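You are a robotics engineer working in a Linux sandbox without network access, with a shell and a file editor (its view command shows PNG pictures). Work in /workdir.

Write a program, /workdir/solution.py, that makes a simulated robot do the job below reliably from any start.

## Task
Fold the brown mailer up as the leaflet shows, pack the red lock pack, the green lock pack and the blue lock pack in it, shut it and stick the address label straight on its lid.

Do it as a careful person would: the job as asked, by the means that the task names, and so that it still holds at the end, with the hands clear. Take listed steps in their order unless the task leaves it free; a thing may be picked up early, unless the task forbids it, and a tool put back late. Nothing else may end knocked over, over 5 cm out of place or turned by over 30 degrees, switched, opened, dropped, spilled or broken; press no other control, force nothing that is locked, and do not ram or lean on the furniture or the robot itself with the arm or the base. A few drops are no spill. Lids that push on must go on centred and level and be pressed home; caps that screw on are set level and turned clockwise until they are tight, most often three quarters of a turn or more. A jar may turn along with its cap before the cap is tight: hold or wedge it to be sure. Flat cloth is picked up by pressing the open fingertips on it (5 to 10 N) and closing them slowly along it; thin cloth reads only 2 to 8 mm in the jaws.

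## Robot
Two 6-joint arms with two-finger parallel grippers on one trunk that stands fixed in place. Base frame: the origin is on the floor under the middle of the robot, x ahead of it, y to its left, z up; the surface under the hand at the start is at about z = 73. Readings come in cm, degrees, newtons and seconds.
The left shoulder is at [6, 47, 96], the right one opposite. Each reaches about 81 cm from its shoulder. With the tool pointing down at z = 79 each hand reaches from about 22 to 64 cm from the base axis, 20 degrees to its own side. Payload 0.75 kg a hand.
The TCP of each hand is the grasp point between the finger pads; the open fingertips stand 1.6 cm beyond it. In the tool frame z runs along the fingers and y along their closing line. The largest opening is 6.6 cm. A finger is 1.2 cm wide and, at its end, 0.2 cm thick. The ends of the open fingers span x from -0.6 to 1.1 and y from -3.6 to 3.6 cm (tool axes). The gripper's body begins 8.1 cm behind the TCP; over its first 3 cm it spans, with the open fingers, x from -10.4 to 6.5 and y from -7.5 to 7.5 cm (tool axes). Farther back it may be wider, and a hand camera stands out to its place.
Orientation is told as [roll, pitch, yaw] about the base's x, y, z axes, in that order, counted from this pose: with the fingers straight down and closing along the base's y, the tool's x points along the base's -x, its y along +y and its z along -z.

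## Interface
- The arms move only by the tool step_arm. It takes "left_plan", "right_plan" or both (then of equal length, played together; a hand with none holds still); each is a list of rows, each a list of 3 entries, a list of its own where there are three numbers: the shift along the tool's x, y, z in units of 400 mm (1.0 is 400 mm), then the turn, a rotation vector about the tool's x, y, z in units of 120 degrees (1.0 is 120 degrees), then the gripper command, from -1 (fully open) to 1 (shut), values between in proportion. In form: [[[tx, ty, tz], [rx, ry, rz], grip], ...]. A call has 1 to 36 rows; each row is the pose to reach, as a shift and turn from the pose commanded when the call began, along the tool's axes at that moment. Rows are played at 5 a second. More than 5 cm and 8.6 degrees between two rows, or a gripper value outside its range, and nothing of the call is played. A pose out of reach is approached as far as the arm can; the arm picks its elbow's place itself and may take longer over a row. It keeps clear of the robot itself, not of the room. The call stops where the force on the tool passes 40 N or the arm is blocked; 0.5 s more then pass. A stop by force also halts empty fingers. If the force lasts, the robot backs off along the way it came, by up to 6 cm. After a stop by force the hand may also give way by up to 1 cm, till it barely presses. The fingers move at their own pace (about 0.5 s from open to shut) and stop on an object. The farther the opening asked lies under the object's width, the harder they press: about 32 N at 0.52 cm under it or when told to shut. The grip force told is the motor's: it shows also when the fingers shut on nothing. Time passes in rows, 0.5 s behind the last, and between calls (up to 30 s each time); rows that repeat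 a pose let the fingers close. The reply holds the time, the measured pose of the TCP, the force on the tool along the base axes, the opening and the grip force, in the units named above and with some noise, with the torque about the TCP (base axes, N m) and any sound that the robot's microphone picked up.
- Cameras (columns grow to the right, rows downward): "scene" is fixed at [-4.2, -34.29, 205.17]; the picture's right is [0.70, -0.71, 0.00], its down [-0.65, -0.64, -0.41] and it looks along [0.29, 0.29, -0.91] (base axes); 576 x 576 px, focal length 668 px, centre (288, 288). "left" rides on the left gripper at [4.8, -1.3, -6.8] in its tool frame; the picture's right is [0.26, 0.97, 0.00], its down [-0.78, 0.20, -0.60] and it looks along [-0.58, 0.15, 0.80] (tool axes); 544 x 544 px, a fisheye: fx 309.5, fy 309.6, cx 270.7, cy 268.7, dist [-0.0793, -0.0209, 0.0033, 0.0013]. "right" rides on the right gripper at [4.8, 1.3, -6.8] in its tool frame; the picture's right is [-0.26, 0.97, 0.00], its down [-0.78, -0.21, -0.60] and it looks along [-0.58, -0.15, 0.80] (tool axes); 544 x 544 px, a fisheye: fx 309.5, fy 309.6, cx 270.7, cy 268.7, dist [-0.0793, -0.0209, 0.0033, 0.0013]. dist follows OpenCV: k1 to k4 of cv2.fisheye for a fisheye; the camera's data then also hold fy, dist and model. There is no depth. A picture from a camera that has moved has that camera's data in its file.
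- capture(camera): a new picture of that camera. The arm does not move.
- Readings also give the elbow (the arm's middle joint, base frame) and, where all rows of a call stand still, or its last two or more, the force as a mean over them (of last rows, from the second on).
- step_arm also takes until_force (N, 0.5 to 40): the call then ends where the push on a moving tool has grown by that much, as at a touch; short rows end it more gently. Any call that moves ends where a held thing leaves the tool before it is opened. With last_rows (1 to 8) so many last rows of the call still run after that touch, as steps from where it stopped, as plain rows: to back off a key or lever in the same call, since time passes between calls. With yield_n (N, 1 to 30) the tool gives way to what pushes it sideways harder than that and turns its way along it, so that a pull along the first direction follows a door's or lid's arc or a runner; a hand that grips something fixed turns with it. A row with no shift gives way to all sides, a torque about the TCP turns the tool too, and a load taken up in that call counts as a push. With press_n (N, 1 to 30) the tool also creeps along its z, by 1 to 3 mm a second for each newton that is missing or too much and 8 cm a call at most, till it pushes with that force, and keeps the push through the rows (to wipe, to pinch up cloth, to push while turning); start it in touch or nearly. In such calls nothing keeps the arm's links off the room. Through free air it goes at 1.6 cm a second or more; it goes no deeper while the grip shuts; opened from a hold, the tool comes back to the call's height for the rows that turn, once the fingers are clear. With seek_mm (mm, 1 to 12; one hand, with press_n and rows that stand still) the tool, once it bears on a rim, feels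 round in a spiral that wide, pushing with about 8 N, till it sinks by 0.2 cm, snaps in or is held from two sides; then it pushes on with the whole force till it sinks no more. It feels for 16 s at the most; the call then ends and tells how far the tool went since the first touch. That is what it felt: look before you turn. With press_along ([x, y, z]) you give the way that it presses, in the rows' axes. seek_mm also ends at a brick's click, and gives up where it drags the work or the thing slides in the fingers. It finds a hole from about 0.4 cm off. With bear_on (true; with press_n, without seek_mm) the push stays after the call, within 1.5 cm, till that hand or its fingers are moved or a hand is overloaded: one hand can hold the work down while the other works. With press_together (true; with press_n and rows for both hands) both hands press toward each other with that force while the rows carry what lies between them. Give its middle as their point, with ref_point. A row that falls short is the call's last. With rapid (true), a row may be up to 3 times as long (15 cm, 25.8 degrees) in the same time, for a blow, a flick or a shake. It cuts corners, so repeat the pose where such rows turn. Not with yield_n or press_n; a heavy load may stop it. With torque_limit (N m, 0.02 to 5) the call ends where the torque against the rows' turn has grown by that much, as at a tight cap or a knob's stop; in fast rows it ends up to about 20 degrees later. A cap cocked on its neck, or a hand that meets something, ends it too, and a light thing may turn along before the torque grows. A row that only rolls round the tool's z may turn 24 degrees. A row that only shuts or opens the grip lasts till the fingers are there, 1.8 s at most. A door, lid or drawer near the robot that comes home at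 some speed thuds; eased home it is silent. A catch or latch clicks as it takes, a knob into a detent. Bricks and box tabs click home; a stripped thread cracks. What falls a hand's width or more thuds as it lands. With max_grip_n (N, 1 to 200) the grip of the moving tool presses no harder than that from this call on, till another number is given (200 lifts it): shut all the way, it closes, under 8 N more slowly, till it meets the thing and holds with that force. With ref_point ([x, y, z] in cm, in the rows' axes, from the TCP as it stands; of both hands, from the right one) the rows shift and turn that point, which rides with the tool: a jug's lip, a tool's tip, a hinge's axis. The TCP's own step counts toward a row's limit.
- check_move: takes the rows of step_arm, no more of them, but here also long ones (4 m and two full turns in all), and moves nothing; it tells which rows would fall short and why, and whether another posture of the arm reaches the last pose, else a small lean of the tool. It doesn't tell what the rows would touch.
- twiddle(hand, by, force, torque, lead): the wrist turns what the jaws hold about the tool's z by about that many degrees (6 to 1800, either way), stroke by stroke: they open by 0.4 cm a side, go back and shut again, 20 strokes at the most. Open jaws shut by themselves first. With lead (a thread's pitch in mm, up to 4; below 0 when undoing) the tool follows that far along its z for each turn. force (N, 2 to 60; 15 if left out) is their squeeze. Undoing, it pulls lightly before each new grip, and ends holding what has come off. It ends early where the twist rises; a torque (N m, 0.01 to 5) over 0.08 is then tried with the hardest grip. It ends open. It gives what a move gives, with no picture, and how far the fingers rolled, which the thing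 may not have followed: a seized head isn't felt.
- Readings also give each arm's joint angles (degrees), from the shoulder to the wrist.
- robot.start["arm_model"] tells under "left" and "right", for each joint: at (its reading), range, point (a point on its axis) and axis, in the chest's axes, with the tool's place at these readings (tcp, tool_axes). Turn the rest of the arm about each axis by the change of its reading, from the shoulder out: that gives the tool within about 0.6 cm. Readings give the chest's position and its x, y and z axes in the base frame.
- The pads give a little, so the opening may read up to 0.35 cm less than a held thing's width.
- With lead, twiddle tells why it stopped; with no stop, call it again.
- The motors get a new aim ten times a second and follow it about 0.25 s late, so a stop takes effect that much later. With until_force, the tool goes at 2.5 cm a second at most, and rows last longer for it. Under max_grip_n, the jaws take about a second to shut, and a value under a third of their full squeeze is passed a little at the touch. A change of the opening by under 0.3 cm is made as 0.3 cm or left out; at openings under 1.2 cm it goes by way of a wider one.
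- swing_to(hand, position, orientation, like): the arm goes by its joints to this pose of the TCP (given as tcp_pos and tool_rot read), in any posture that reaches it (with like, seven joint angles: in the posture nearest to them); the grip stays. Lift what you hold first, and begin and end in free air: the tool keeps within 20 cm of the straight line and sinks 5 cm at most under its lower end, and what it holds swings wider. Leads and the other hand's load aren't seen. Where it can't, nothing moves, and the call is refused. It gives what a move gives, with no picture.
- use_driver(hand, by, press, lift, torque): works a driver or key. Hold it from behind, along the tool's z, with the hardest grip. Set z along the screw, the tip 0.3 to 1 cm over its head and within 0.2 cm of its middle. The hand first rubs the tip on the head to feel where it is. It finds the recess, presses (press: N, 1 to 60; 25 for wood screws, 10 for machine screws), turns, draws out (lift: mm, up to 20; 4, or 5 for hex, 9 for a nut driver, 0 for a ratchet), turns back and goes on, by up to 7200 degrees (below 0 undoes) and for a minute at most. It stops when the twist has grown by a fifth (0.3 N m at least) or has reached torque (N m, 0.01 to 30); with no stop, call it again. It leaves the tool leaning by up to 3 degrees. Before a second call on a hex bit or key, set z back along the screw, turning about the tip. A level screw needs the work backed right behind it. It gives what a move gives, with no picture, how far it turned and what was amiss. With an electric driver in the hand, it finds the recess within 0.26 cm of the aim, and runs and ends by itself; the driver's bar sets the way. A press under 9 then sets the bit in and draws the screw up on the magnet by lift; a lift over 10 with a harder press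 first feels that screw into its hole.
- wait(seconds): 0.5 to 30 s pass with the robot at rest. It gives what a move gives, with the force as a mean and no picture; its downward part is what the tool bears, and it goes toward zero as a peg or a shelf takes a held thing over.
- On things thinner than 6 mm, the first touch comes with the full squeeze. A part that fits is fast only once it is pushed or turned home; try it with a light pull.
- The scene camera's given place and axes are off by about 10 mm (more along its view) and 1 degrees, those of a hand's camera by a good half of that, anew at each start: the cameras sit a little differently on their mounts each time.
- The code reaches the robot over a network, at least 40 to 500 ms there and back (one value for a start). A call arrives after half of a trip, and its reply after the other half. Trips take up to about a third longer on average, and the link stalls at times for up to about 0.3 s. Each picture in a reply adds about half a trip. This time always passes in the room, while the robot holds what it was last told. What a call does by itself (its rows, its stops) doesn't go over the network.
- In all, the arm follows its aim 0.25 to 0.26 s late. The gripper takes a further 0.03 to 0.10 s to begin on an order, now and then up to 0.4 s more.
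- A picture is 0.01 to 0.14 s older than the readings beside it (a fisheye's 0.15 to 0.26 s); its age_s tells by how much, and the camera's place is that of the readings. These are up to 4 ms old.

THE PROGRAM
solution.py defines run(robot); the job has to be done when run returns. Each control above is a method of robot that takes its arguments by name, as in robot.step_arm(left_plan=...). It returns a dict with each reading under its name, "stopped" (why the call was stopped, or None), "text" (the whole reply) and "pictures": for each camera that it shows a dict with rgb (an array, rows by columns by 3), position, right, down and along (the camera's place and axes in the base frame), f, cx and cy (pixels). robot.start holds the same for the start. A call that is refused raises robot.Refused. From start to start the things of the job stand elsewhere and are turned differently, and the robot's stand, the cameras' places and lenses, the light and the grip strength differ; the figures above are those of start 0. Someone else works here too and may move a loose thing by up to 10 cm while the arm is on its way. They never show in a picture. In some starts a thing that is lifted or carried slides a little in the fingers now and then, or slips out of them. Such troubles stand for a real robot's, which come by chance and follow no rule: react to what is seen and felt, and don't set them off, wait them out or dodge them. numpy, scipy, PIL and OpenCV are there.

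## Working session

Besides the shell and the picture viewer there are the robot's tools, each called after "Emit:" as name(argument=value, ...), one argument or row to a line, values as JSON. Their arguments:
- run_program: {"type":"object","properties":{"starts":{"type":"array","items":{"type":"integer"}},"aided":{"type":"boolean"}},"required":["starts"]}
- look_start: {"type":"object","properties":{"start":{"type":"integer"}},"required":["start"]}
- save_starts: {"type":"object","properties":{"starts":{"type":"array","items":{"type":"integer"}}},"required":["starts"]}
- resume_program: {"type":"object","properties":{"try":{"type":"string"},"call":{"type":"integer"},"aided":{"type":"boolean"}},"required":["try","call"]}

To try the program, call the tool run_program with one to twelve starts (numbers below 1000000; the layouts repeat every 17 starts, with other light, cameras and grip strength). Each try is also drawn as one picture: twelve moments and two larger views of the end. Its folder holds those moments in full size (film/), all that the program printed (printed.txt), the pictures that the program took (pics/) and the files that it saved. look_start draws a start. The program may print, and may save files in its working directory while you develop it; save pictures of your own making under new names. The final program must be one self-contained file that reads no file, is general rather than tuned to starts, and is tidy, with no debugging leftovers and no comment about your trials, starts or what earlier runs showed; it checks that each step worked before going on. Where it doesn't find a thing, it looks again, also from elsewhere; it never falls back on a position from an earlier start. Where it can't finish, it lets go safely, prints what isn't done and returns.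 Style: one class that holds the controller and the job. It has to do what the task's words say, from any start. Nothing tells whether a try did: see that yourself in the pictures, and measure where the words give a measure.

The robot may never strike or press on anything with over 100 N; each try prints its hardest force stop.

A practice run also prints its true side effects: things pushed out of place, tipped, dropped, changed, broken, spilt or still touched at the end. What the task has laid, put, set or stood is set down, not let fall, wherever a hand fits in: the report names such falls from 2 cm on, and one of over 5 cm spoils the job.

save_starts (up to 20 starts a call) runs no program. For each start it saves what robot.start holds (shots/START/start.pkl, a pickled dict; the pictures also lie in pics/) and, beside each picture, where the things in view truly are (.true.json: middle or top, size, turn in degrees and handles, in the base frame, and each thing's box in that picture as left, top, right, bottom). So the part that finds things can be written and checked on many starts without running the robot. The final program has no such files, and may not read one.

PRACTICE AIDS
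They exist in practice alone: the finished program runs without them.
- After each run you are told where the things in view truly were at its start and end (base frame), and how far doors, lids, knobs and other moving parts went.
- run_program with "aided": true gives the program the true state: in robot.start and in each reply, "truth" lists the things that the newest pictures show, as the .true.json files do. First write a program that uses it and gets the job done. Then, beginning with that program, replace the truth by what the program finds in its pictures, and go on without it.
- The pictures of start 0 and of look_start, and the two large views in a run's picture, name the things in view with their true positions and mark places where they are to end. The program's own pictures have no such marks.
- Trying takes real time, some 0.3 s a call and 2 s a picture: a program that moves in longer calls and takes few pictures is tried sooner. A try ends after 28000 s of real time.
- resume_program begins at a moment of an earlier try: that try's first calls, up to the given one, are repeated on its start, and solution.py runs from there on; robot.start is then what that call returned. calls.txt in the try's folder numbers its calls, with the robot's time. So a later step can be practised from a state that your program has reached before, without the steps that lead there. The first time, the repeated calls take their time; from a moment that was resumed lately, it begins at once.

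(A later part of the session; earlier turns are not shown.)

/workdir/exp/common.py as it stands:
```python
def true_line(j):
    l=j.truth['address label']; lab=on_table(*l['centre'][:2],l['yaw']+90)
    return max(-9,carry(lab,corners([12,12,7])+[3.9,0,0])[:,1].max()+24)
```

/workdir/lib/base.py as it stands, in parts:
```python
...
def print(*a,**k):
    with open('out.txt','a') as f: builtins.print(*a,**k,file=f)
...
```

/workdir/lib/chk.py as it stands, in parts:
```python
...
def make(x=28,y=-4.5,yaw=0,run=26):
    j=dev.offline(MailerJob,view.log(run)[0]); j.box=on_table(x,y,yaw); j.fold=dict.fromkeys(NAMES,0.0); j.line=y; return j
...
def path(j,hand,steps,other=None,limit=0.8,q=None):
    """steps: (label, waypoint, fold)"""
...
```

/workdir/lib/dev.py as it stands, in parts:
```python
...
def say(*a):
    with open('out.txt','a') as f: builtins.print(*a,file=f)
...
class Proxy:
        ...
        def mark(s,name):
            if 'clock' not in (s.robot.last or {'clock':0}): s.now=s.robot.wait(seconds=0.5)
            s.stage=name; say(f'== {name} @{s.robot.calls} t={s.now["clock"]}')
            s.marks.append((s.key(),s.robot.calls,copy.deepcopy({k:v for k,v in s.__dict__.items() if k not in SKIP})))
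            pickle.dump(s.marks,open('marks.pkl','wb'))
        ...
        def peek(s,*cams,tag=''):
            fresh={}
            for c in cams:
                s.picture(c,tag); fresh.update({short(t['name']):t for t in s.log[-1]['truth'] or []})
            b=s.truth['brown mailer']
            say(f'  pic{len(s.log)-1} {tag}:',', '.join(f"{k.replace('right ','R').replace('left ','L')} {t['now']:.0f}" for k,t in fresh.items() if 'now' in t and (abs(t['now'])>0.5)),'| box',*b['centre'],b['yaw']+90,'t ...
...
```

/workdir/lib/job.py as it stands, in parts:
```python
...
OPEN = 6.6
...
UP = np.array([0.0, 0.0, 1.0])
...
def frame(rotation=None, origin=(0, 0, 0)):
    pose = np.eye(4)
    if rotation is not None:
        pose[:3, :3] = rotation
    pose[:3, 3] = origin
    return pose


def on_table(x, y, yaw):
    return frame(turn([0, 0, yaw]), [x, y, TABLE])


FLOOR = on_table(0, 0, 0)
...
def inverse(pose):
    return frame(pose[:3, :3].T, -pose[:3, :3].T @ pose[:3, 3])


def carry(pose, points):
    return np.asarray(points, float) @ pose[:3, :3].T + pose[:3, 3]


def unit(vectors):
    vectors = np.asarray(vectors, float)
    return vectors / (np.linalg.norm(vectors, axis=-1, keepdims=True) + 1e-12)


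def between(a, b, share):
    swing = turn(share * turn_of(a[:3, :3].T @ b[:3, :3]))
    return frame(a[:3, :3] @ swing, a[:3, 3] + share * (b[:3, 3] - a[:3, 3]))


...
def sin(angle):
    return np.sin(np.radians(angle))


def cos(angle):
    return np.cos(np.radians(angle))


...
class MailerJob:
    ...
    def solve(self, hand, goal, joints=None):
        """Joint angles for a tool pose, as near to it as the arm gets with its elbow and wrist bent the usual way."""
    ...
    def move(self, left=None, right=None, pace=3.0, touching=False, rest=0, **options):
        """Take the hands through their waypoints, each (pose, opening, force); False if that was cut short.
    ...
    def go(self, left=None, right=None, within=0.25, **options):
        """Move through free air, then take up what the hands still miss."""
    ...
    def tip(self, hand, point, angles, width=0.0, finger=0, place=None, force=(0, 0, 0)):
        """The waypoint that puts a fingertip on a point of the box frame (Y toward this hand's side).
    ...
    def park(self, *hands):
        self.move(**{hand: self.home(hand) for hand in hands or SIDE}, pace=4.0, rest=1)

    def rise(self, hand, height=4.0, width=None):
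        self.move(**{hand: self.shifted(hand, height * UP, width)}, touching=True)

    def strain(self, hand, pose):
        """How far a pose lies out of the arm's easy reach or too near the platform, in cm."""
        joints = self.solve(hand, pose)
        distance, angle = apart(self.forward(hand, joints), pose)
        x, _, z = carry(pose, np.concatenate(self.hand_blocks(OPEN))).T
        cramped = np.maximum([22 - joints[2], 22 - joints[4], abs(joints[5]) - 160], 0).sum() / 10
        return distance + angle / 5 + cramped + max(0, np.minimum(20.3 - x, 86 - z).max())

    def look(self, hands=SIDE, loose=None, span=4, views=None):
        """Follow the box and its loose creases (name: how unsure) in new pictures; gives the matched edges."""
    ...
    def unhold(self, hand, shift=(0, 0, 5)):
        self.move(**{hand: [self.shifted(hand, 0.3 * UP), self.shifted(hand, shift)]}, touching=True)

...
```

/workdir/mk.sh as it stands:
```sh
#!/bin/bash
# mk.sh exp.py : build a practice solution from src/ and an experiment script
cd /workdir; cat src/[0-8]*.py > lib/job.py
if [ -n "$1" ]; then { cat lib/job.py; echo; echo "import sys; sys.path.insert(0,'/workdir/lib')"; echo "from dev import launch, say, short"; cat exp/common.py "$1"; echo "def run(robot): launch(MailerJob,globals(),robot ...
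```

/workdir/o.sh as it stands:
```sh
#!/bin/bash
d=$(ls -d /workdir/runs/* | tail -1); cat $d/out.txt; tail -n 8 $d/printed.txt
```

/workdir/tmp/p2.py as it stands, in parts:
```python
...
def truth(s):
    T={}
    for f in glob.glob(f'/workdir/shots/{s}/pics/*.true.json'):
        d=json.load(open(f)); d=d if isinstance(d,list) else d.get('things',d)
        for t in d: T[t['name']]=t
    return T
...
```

View /workdir/tmp/a.png

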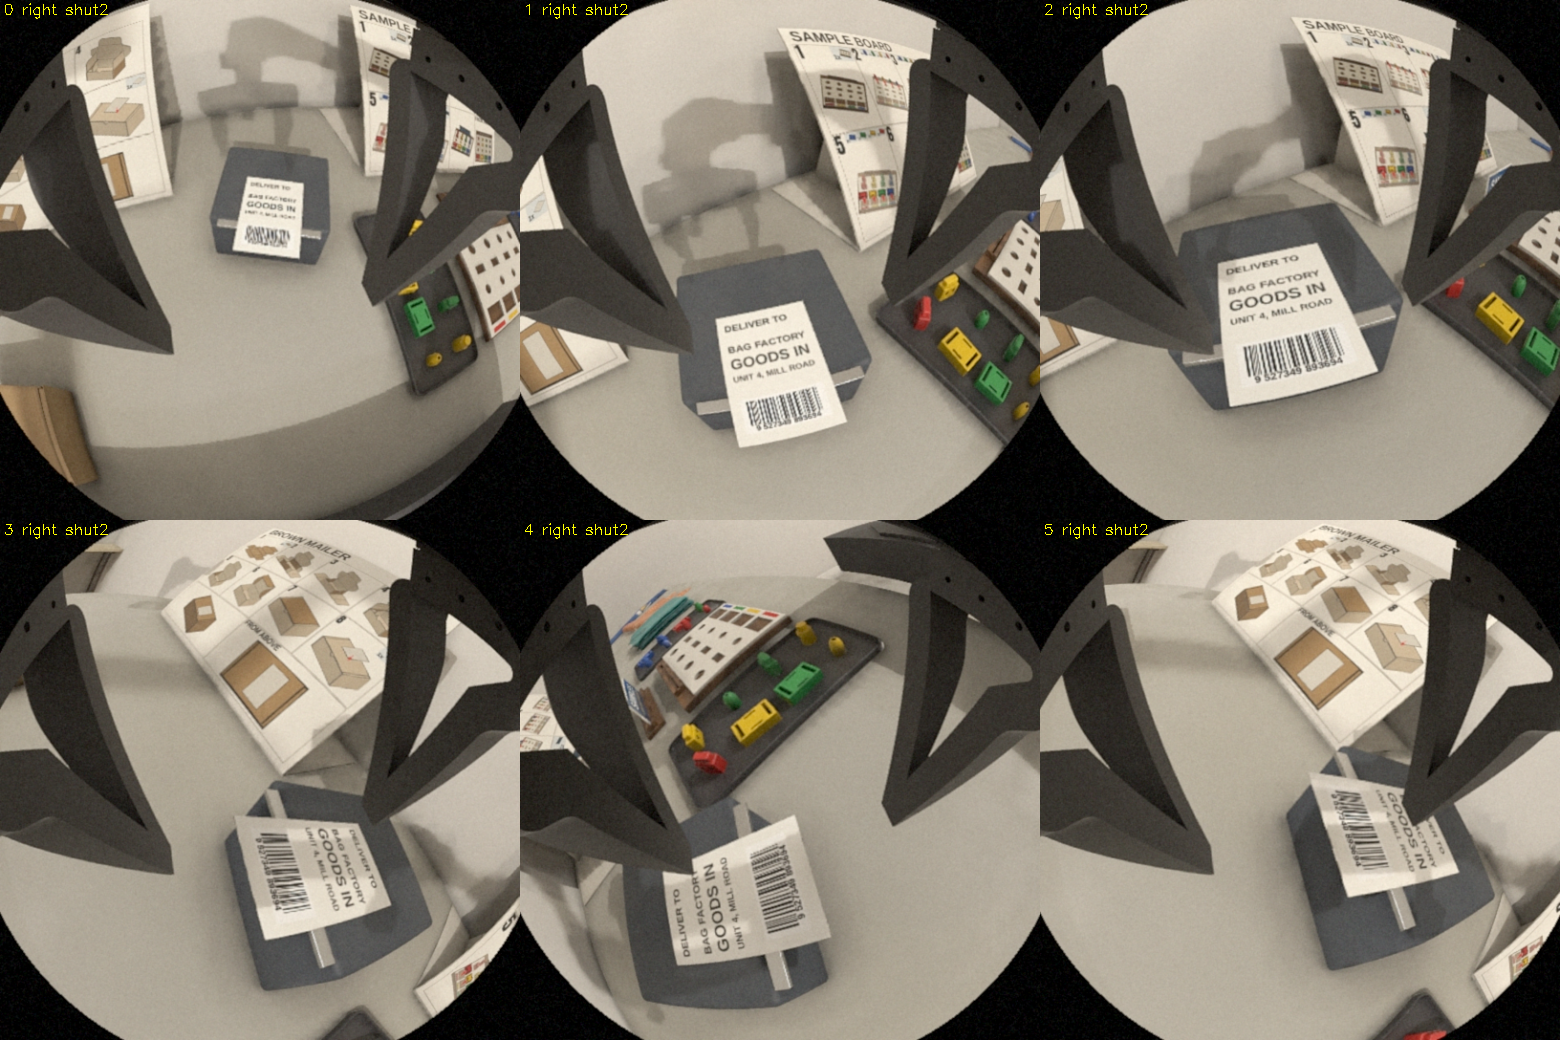

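```bash
cd /workdir; cat > src/70_label.py <<'EOF'

    # ------------------------------------------------------------------ the label

    def label_pinch(self, place, x, z, tilt, width=0.0):
        """The right hand's waypoint along a label's axis, tilted down, with its lower fingertip here."""
        return self.tip('right', [x, 0, z], [0, tilt - 90, 90], width, 1, place)
EOF
cat > exp/e45.py <<'EOF'
def lab(j):
    j.peek('right','left'); l=j.truth['address label']; say('   label',l['centre'],l['yaw'],l['tilt'],l['size'],l['foot_top_z'],j.now['right_width'])
def script(j):
    l=j.truth['address label']; P=on_table(*l['centre'][:2],l['yaw']+90); T=65
    say(j.label_pinch(P,-4,6,T,4)[0], j.label_pinch(P,-4,6,T,0)[0][:3,3])
    j.move(left=j.tip('left',[42,-8,14],[62,0,60],OPEN,place=FLOOR),right=j.label_pinch(P,-7,14,T,4.4))
    j.go(right=j.label_pinch(P,-5.2,7.5,T,4.4))
    j.move(right=[j.label_pinch(P,x,z,T,4.4) for x,z in ((-4.6,6.2),(-4.1,6.2))],pace=0.6); lab(j)
    j.move(right=[j.label_pinch(P,x,z,T,w) for x,z,w in ((-3.9,6.8,3.6),(-3.5,7.5,2.2))],pace=0.3,touching=True); lab(j)
    j.move(right=[j.label_pinch(P,-3.1,7.9,T,0)],pace=0.3,touching=True,rest=3); lab(j); j.mark('pinched')
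    j.move(right=[j.label_pinch(P,-1.2,11,T,0)],pace=0.6,touching=True); lab(j)
    j.move(right=[j.label_pinch(P,x,z,T,0) for x,z in ((1.0,14.4),(1,18))],pace=0.6,touching=True); lab(j); j.mark('peeled')
    j.move(right=[j.label_pinch(P,-6,18,30,0)],pace=1,touching=True); lab(j)
EOF
./mk.sh exp/e45.py; python3 - <<'EOF'
import sys; sys.path.insert(0,'/workdir/lib')
from chk import *
j=make(30,2,0,85); P=on_table(49.5,-35,-21)
for w in (4,0):
    p=j.label_pinch(P,-4,6,65,w)[0]; print(carry(inverse(P)@p,[[0.25,s*(w/2+.1),1.6] for s in (1,-1)]), j.solve('right',p))
print(j.strain('left',j.tip('left',[42,-8,14],[62,0,60],OPEN,place=FLOOR)[0]))
EOF
```

```text
[[-4.  -0.   6. ]
 [-0.2 -0.   7.8]] [ 26.2  21.8 115.8 -37.9  30.4 -11.8]
[[-4.   0.   6. ]
 [-3.8  0.   6.1]] [ 28.3  21.5 118.8 -41.2  29.1  -6.1]
1.2222893980737203e-06
```

Emit:
resume_program(
  try="085_start4",
  call=496,
  aided=true,
)

```text
start 4: the program ran to its end; ended at 1035 s after 7 calls; force stops 0; side effects: none; picture: runs/087_start4/film.png
truly, at the start (base frame, cm): brown mailer middle [28.7, -3.6, 73.1], turned -103.0 degrees; red lock pack middle [26.3, 26.7, 74.0], turned -96.0 degrees; brown mailer inside top [29.1, -3.6, 73.3], turned -103.0 degrees; green lock pack middle [37.5, 25.1, 74.0], turned 89.0 degrees; blue lock pack middle [45.9, 14.7, 74.0], turned -88.0 degrees; address label middle [49.5, -35.0, 80.5], turned -111.0 degrees; brown mailer left inner wall middle [33.1, 15.4, 73.1], turned to 0.0 degrees (shut 90.0, open 0.0); brown mailer left wall top middle [32.3, 12.0, 73.1], turned to 0.0 degrees (shut 90.0, open 0.0); brown mailer left back ear middle [40.0, 5.7, 73.1], turned to 0.0 degrees (shut 90.0, open 0.0); brown mailer left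 outer wall middle [31.5, 8.6, 73.1], turned to -0.0 degrees (shut 90.0, open 0.0); brown mailer right back ear middle [34.7, -16.9, 73.1], turned to 0.0 degrees (shut 90.0, open 0.0); brown mailer left lid wing middle [48.6, 2.6, 73.1], turned to 0.0 degrees (shut 90.0, open 0.0); brown mailer right outer wall middle [25.8, -15.7, 73.1], turned to -0.0 degrees (shut 90.0, open 0.0); brown mailer right wall top middle [25.0, -19.1, 73.1], turned to 0.0 degrees (shut 90.0, open 0.0); brown mailer back wall middle [37.5, -5.6, 73.1], turned to -0.0 degrees (shut 90.0, open 0.0); brown mailer right inner wall middle [24.3, -22.5, 73.1], turned to 0.0 degrees (shut 90.0, open 0.0)
truly, at the end (base frame, cm): address label middle [49.5, -35.0, 80.5], turned -111.0 degrees; label feeder middle [53.1, -36.4, 76.7], turned -111.0 degrees; brown mailer right wall top middle [30.4, -7.2, 79.5], turned to 81.8 degrees (shut 90.0, open 0.0); brown mailer back wall middle [36.0, 2.0, 76.3], turned to 90.9 degrees (shut 90.0, open 0.0); brown mailer right lid wing middle [30.4, -5.8, 76.9], turned to 103.0 degrees (shut 90.0, open 0.0); brown mailer right inner wall middle [30.4, -6.8, 76.4], turned to 97.4 degrees (shut 90.0, open 0.0); brown mailer right outer wall middle [30.4, -7.5, 76.3], turned to 89.6 degrees (shut 90.0, open 0.0); brown mailer lid middle [30.2, 1.8, 79.2], turned to 91.4 degrees (shut 90.0, open 0.0); red twin lock middle [47.7, -50.6, 74.7], turned -52.0 degrees; yellow buckle middle [41.9, -50.6, 74.0], turned -7.0 degrees; green buckle middle [36.1, -50.6, 74.0], turned 2.0 degrees; black trim tray middle [39.0, -53.2, 73.5], turned -90.0 degrees; brown mailer front wall middle [24.2, 1.7, 76.3], turned to 89.5 degrees (shut 90.0, open 0.0); yellow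 twin lock middle [47.7, -55.8, 74.7], turned -106.0 degrees; green bell end middle [41.9, -55.8, 74.4], turned -112.0 degrees; yellow bell end middle [30.3, -50.6, 74.4], turned -89.0 degrees
truly, parts that move: brown mailer left inner wall turns from 90 (shut) to 0 (open) degrees: 0 at the start, 0 to 98.3 on the way, 98.3 at the end; brown mailer left wall top turns from 90 (shut) to 0 (open) degrees: 0 at the start, 0 to 80.9 on the way, 80.9 at the end; brown mailer left back ear turns from 90 (shut) to 0 (open) degrees: 0 at the start, 0 to 0 on the way, 0 at the end; brown mailer left outer wall turns from 90 (shut) to 0 (open) degrees: -0 at the start, -0 to 89.6 on the way, 89.6 at the end; brown mailer right back ear turns from 90 (shut) to 0 (open) degrees: 0 at the start, 0 to 0 on the way, 0 at the end; brown mailer left lid wing turns from 90 (shut) to 0 (open) degrees: 0 at the start, 0 to 93.7 on the way, 93.7 at the end; brown mailer right outer wall turns from 90 (shut) to 0 (open) degrees: -0 at the start, -0 to 89.6 on the way, 89.6 at the end; brown mailer right wall top turns from 90 (shut) to 0 (open) degrees: 0 at the start, 0 to 81.8 on the way, 81.8 at the end
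```

```bash
cd /workdir; ./o.sh | grep -v "  pic"; python3 lib/view.py - "list(range(0,12,2))+list(range(1,12,2))" 4 400
```

```text
resumed 0.02 085_start4 shut2
[[ -0.36  -0.85   0.39  47.  ]
 [ -0.93   0.32  -0.15 -33.77]
 [ -0.    -0.42  -0.91  81.34]
 [  0.     0.     0.     1.  ]] [ 45.31 -33.12  80.49]
Traceback (most recent call last):
  File "/workdir/lib/dev.py", line 93, in launch
    try: script(j)
         ~~~~~~^^^
  File "solution.py", line 1308, in script
    j.move(right=[j.label_pinch(P,x,z,T,4.4) for x,z in ((-4.6,6.2),(-4.1,6.2))],pace=0.6); lab(j)
                                                                                            ~~~^^^
  File "solution.py", line 1302, in lab
    j.peek('right','left'); l=j.truth['address label']; say('   label',l['centre'],l['yaw'],l['tilt'],l['size'],l['foot_top_z'],j.now['right_width'])
    ~~~~~~^^^^^^^^^^^^^^^^
  File "/workdir/lib/dev.py", line 75, in peek
    b=s.truth['brown mailer']
      ~~~~~~~^^^^^^^^^^^^^^^^
KeyError: 'brown mailer'

end @503 t=1034.4Traceback (most recent call last):
  File "/workdir/lib/view.py", line 26, in <module>
    sheet([up(L[i],0.75) for i in idx],cols,size,names=[f"{i} {L[i]['cam']} {L[i]['tag']}" for i in idx])
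              ~^^^
IndexError: list index out of range
```

View /workdir/tmp/a.png

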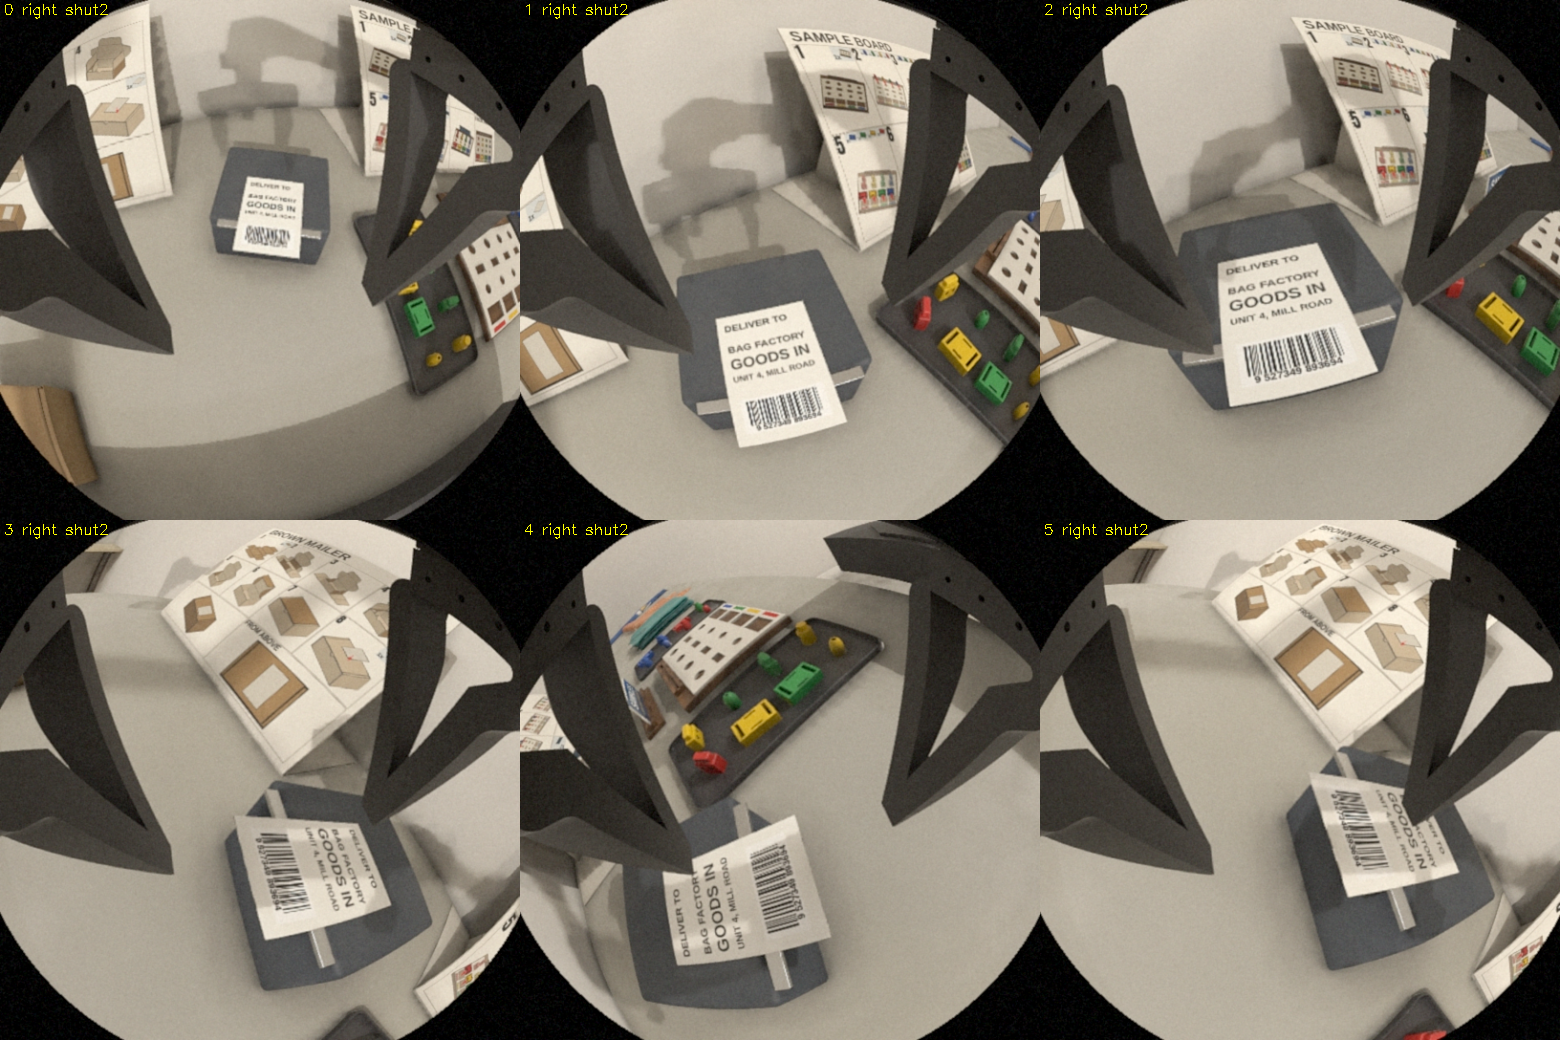

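```bash
cd /workdir; python3 - <<'EOF'
s=open('lib/dev.py').read()
s=s.replace("b=s.truth['brown mailer']\n            say(f'  pic","b=s.truth.get('brown mailer') or dict(centre=[],yaw=-90,tilt='')\n            say(f'  pic")
open('lib/dev.py','w').write(s)
EOF
rm tmp/a.png
```

```text
(no output)
```

Emit:
resume_program(
  try="085_start4",
  call=496,
  aided=true,
)

```text
start 4: the program ran to its end; ended at 1054 s after 24 calls; force stops 0; side effects: order label is still touched; picture: runs/088_start4/film.png
truly, at the start (base frame, cm): brown mailer middle [28.7, -3.6, 73.1], turned -103.0 degrees; red lock pack middle [26.3, 26.7, 74.0], turned -96.0 degrees; brown mailer inside top [29.1, -3.6, 73.3], turned -103.0 degrees; green lock pack middle [37.5, 25.1, 74.0], turned 89.0 degrees; blue lock pack middle [45.9, 14.7, 74.0], turned -88.0 degrees; address label middle [49.5, -35.0, 80.5], turned -111.0 degrees; brown mailer left inner wall middle [33.1, 15.4, 73.1], turned to 0.0 degrees (shut 90.0, open 0.0); brown mailer left wall top middle [32.3, 12.0, 73.1], turned to 0.0 degrees (shut 90.0, open 0.0); brown mailer left back ear middle [40.0, 5.7, 73.1], turned to 0.0 degrees (shut 90.0, open 0.0); brown mailer left outer wall middle [31.5, 8.6, 73.1], turned to -0.0 degrees (shut 90.0, open 0.0); brown mailer right back ear middle [34.7, -16.9, 73.1], turned to 0.0 degrees (shut 90.0, open 0.0); brown mailer left lid wing middle [48.6, 2.6, 73.1], turned to 0.0 degrees (shut 90.0, open 0.0); brown mailer right outer wall middle [25.8, -15.7, 73.1], turned to -0.0 degrees (shut 90.0, open 0.0); brown mailer right wall top middle [25.0, -19.1, 73.1], turned to 0.0 degrees (shut 90.0, open 0.0); brown mailer back wall middle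 [37.5, -5.6, 73.1], turned to -0.0 degrees (shut 90.0, open 0.0); brown mailer right inner wall middle [24.3, -22.5, 73.1], turned to 0.0 degrees (shut 90.0, open 0.0)
truly, at the end (base frame, cm): address label middle [45.9, -33.6, 89.2], turned -112.0 degrees; brown mailer right wall top middle [30.4, -7.2, 79.5], turned to 81.8 degrees (shut 90.0, open 0.0); brown mailer back wall middle [36.0, 2.0, 76.3], turned to 90.9 degrees (shut 90.0, open 0.0); brown mailer right lid wing middle [30.4, -5.8, 76.9], turned to 103.0 degrees (shut 90.0, open 0.0); brown mailer right inner wall middle [30.4, -6.8, 76.4], turned to 97.4 degrees (shut 90.0, open 0.0); brown mailer right outer wall middle [30.4, -7.5, 76.3], turned to 89.6 degrees (shut 90.0, open 0.0); brown mailer lid middle [30.2, 1.8, 79.2], turned to 91.4 degrees (shut 90.0, open 0.0); label feeder middle [53.1, -36.4, 76.7], turned -111.0 degrees; brown mailer front wall middle [24.2, 1.7, 76.3], turned to 89.5 degrees (shut 90.0, open 0.0); brown mailer left wall top middle [29.8, 10.9, 79.5], turned to 80.9 degrees (shut 90.0, open 0.0); brown mailer left inner wall middle [29.8, 10.5, 76.5], turned to 98.3 degrees (shut 90.0, open 0.0); yellow buckle middle [41.9, -50.6, 74.0], turned -7.0 degrees; red twin lock middle [47.7, -50.6, 74.7], turned -52.0 degrees; green buckle middle [36.1, -50.6, 74.0], turned 2.0 degrees; yellow bell end middle [30.3, -50.6, 74.4], turned -89.0 degrees; mailer leaflet middle [69.8, -3.8, 86.9], turned -91.0 degrees
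truly, parts that move: brown mailer left inner wall turns from 90 (shut) to 0 (open) degrees: 0 at the start, 0 to 98.3 on the way, 98.3 at the end; brown mailer left wall top turns from 90 (shut) to 0 (open) degrees: 0 at the start, 0 to 80.9 on the way, 80.9 at the end; brown mailer left back ear turns from 90 (shut) to 0 (open) degrees: 0 at the start, 0 to 0 on the way, 0 at the end; brown mailer left outer wall turns from 90 (shut) to 0 (open) degrees: -0 at the start, -0 to 89.6 on the way, 89.6 at the end; brown mailer right back ear turns from 90 (shut) to 0 (open) degrees: 0 at the start, 0 to 0 on the way, 0 at the end; brown mailer left lid wing turns from 90 (shut) to 0 (open) degrees: 0 at the start, 0 to 93.7 on the way, 93.7 at the end; brown mailer right outer wall turns from 90 (shut) to 0 (open) degrees: -0 at the start, -0 to 89.6 on the way, 89.6 at the end; brown mailer right wall top turns from 90 (shut) to 0 (open) degrees: 0 at the start, 0 to 81.8 on the way, 81.8 at the end
```

```bash
cd /workdir; ./o.sh | grep -v "  pic"; python3 lib/view.py - "list(range(0,12,2))+list(range(1,12,2))" 4 400
```

```text
resumed 0.02 085_start4 shut2
[[ -0.36  -0.85   0.39  47.  ]
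 [ -0.93   0.32  -0.15 -33.77]
 [ -0.    -0.42  -0.91  81.34]
 [  0.     0.     0.     1.  ]] [ 45.31 -33.12  80.49]
   label [49.5, -35.0, 80.5] -111.0 0 [6.0, 9.0, 0.0] [80.4, 80.6] 4.39
   label [49.6, -35.0, 81.0] -111.0 0 [6.0, 9.0, 0.0] [80.5, 81.5] 2.18
   label [48.5, -34.7, 83.2] -112.0 63 [6.0, 9.0, 0.0] [80.5, 85.9] 0.03
== pinched @510 t=1041.6
   label [50.6, -35.4, 82.9] -112.0 33 [6.0, 9.0, 0.0] [80.5, 85.3] 0.03
   label [51.5, -35.9, 88.3] -112.0 68 [6.0, 9.0, 0.0] [84.1, 92.5] 0.03
== peeled @517 t=1050.2
   label [45.9, -33.6, 89.2] -112.0 38 [6.0, 9.0, 0.0] [86.5, 91.8] 0.03
end @520 t=1052.7
```

View /workdir/tmp/a.png

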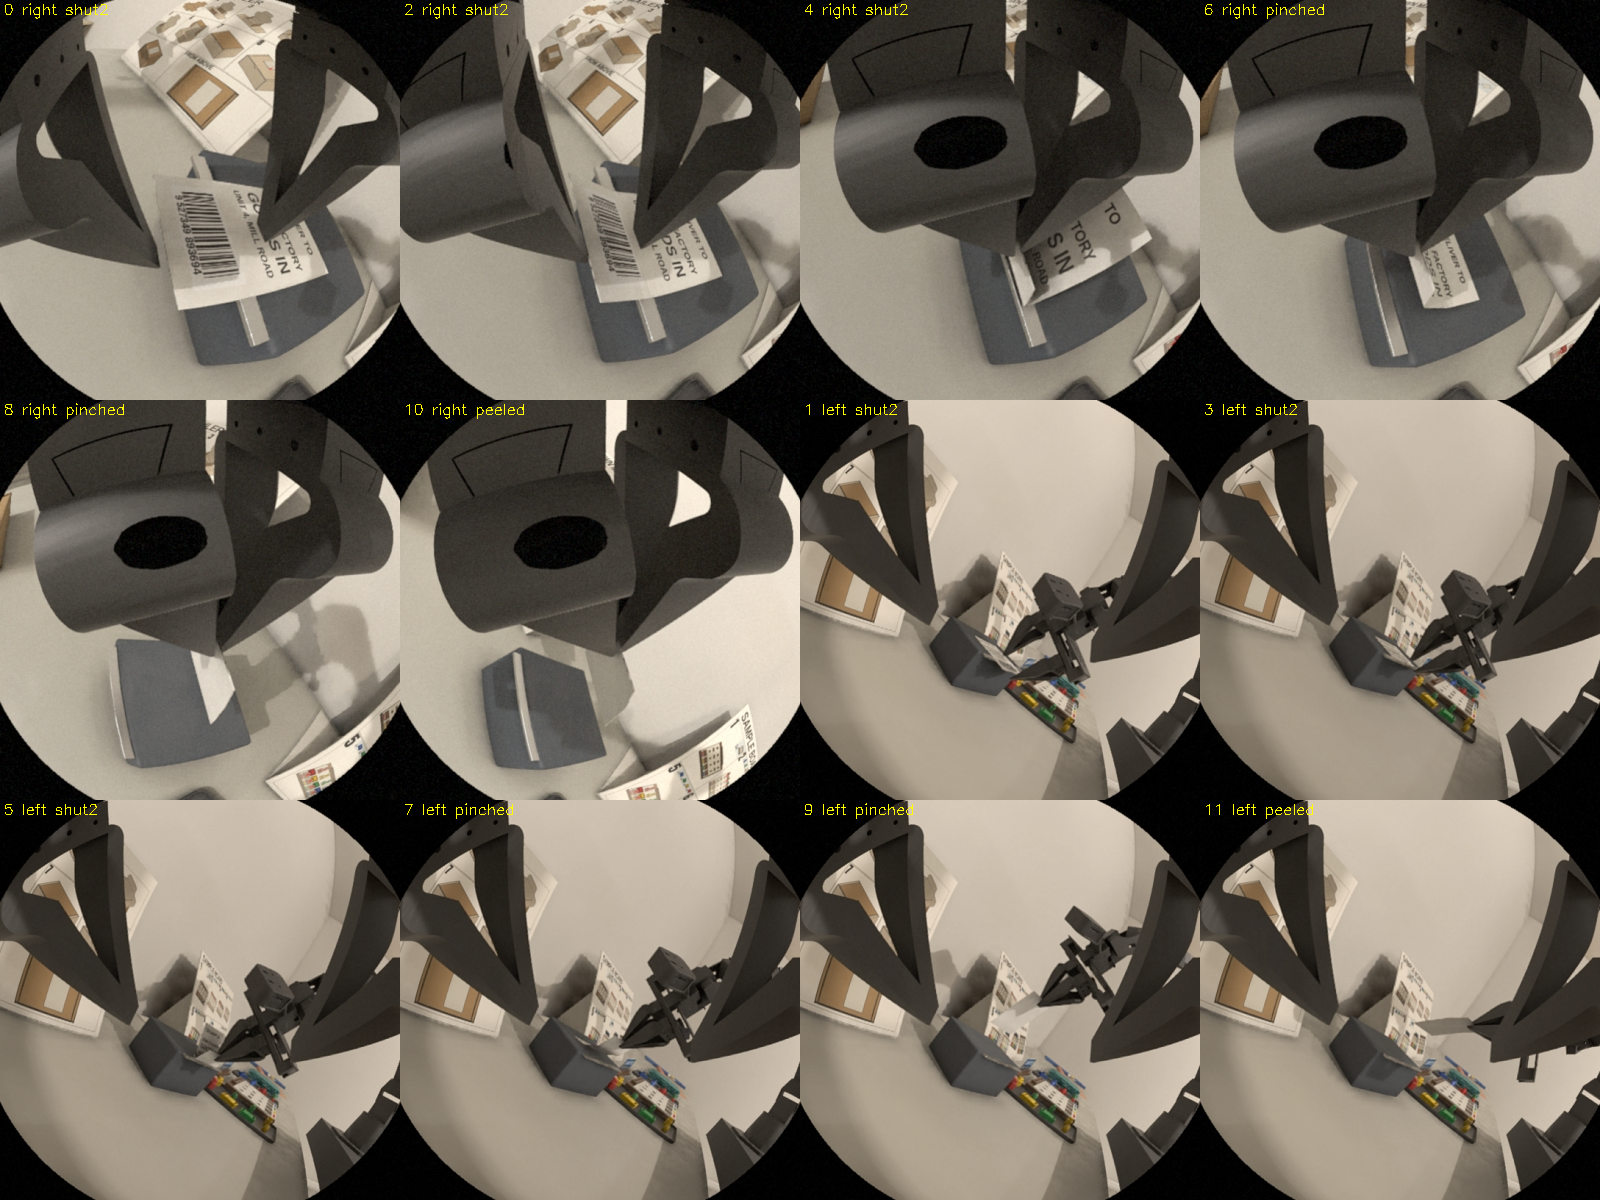

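```bash
cd /workdir; cat > src/70_label.py <<'EOF'

    # ------------------------------------------------------------------ the label

    def label_pinch(self, place, x, z, tilt, width=0.0):
        """The right hand's waypoint along a label's axis, tilted down, with its lower fingertip here."""
        return self.tip('right', [x, 0, z], [0, tilt - 90, 90], width, 1, place)

    def lid_press(self, x, y, height=0.0, press=0.0, width=0.0, place=None):
        """The left hand's waypoint with its fingertips on the shut lid."""
        return self.tip('left', [x, y, 6.5 + height], [0, 6, 0] if width else [30, 8, 0], width, place=place, force=-press * UP)

    def slide_shut_box(self, goal):
        """Slide the shut mailer under two fingertips."""
        def at(share, height=0.0, press=0.0):
            pose, width, force = self.tip('left', [0, 0, 6.6 + height], [22, 0, 90], OPEN, place=between(self.box, goal, share))
            return pose, width, press * (0.35 * unit(goal[:3, 3] - self.box[:3, 3]) * (share > 0) - UP)

        self.move(left=[at(0, 5), at(0, 1)])
        self.move(left=[at(0), at(0, 0, 9)] + [at(share, 0, 9) for share in (0.05, 0.5, 1)], pace=1.0, touching=True)
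        self.box = goal
        self.unhold('left')

    def peel_label(self, place, tilt):
        """Scoop up the label's free end, pinch it and peel it off the feeder."""
        def at(x, z, width=0.0):
            return self.label_pinch(place, x, z, tilt, width)

        x, z = -4.6 + 1.5 * cos(tilt), 7.5 - 1.5 * sin(tilt)
        wide = min(OPEN, (1.5 * sin(tilt) + 0.6) / cos(tilt))
        self.go(right=[at(x - 4.5 * cos(tilt) - 0.5, z + 4.5 * sin(tilt), wide), at(x - 1.5 * cos(tilt) - 0.5, 7.3, wide)])
        self.move(right=[at(x - 0.5, z - 0.1, wide), at(x, z, wide)], pace=0.6); lab(self)
        self.move(right=[at(x + 0.25, 7.2, 0.75 * wide), at(x + 0.6, 8.4, 1.5), at(x + 1.2, 9.6)], pace=0.35, touching=True, rest=3); lab(self)
        self.move(right=[at(4.5 - 7.4 * cos(tilt), z) for z in (7.5 + 7.4 * sin(tilt), 18)], pace=1.0, touching=True); lab(self)

    def lay_label(self):
        """Lay the label's far end on the lid, press it on, draw the finger out from under it and press it all on."""
        place = self.box @ frame(None, [0, -2.3, 0])

        def at(angle, height=0.0, width=0.0):
            return self.label_pinch(place, 4.5 - 7.45 * cos(angle), 6.5 + 7.45 * sin(angle) + height, 30, width)

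        self.go(right=[at(37, 7), at(37, 1.2)], left=self.tip('left', [8, 9, 13], [25, 10, 130], OPEN)); lab(self)
        self.move(right=[at(angle) for angle in (37, 30, 22, 14, 7)], pace=0.6, touching=True); lab(self)
        self.move(left=[self.lid_press(3, -2.3, height) for height in (5, 1)])
        for x in (3.2, 1.0):
            self.move(left=[self.lid_press(x, -2.3, *step) for step in ((1, 0), (0, 0), (0, 8))], pace=1.0, touching=True, rest=2); lab(self)
            if x > 2:
                self.move(left=self.lid_press(x, -2.3, 1), touching=True)
        self.move(right=[self.label_pinch(place, x, z, 30, 1.6) for x, z in ((-2.9, 7.3), (-3.6, 7), (-6.5, 6.9), (-8, 11))],
                  pace=0.5, touching=True); lab(self)
        self.move(left=self.lid_press(1, -2.3, 1.5), touching=True)
        for x in (-1.2, -3.4):
            self.move(left=[self.lid_press(x, -2.3, *step) for step in ((1.5, 0), (0, 0), (0, 8), (0, 8), (0, 0), (1.5, 0))], pace=1.0, touching=True)
        lab(self)
        self.rise('left')
EOF
cat >> exp/common.py <<'EOF'
def lab(j):
    j.peek('right','left'); l=j.truth['address label']; b=j.truth.get('brown mailer lid') or j.truth['lid']
    say('   label',l['centre'],l['yaw'],l['tilt'],l['foot_top_z'],j.now['right_width'],'lid',b['centre'],b['yaw'],b['now'])
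EOF
cat > exp/e45.py <<'EOF'
def script(j):
    j.fold['lid']=91
    j.slide_shut_box(on_table(39,j.line,0)); j.park(); j.look(); j.mark('slid')
    l=j.truth['address label']; P=on_table(*l['centre'][:2],l['yaw']+90)
    j.move(right=j.label_pinch(P,-7,16,65,4))
    j.peel_label(P,65); j.mark('peeled')
    j.lay_label(); j.park(); lab(j); j.mark('labelled')
EOF
./mk.sh exp/e45.py; python3 - <<'EOF'
import sys; sys.path.insert(0,'/workdir/lib')
from chk import *
j=make(39,1,0,85); j.fold=view.log(85)[-1]['state']['fold']; j.fold['lid']=91
R=j.label_pinch(j.box@frame(None,[0,-2.3,0]),-2.9,7.4,30)
path(j,'right',[('lay',R,{})])
path(j,'left',[('view',j.tip('left', [8, 9, 13], [25, 10, 130], OPEN),{}),('p',j.lid_press(1,-2.3),{}),('p',j.lid_press(-3.4,-2.3),{}),('s',j.tip('left', [0, 0, 6.6], [22, 0, 90], OPEN),{})],R)
EOF
```

```text
     lay reach 0.0 q [ 76  47  88 -76  60  37] table 5.6 plat 3.2 xmax 36  {'f-:lid': 0.8}
    view reach 0.0 q [  32   41   67   28   70 -109] table 17.2 plat 21.4 xmax 56 hands 10.4 {}
       p reach 0.0 q [45 48 69 35 52 24] table 10.4 plat 16.9 xmax 54 hands 2.4 {'f+:lid': -0.1, 'f-:lid': -0.1}
       p reach 0.0 q [49 42 80 37 46 23] table 10.4 plat 12.5 xmax 50 hands -0.3 {'f+:lid': -0.0, 'f-:lid': -0.0}
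       s reach 0.0 q [ 49  42  78  20  45 -53] table 12.0 plat 13.4 xmax 47 hands 0.4 {'f+:lid': -0.1, 'f-:lid': -0.0}
```

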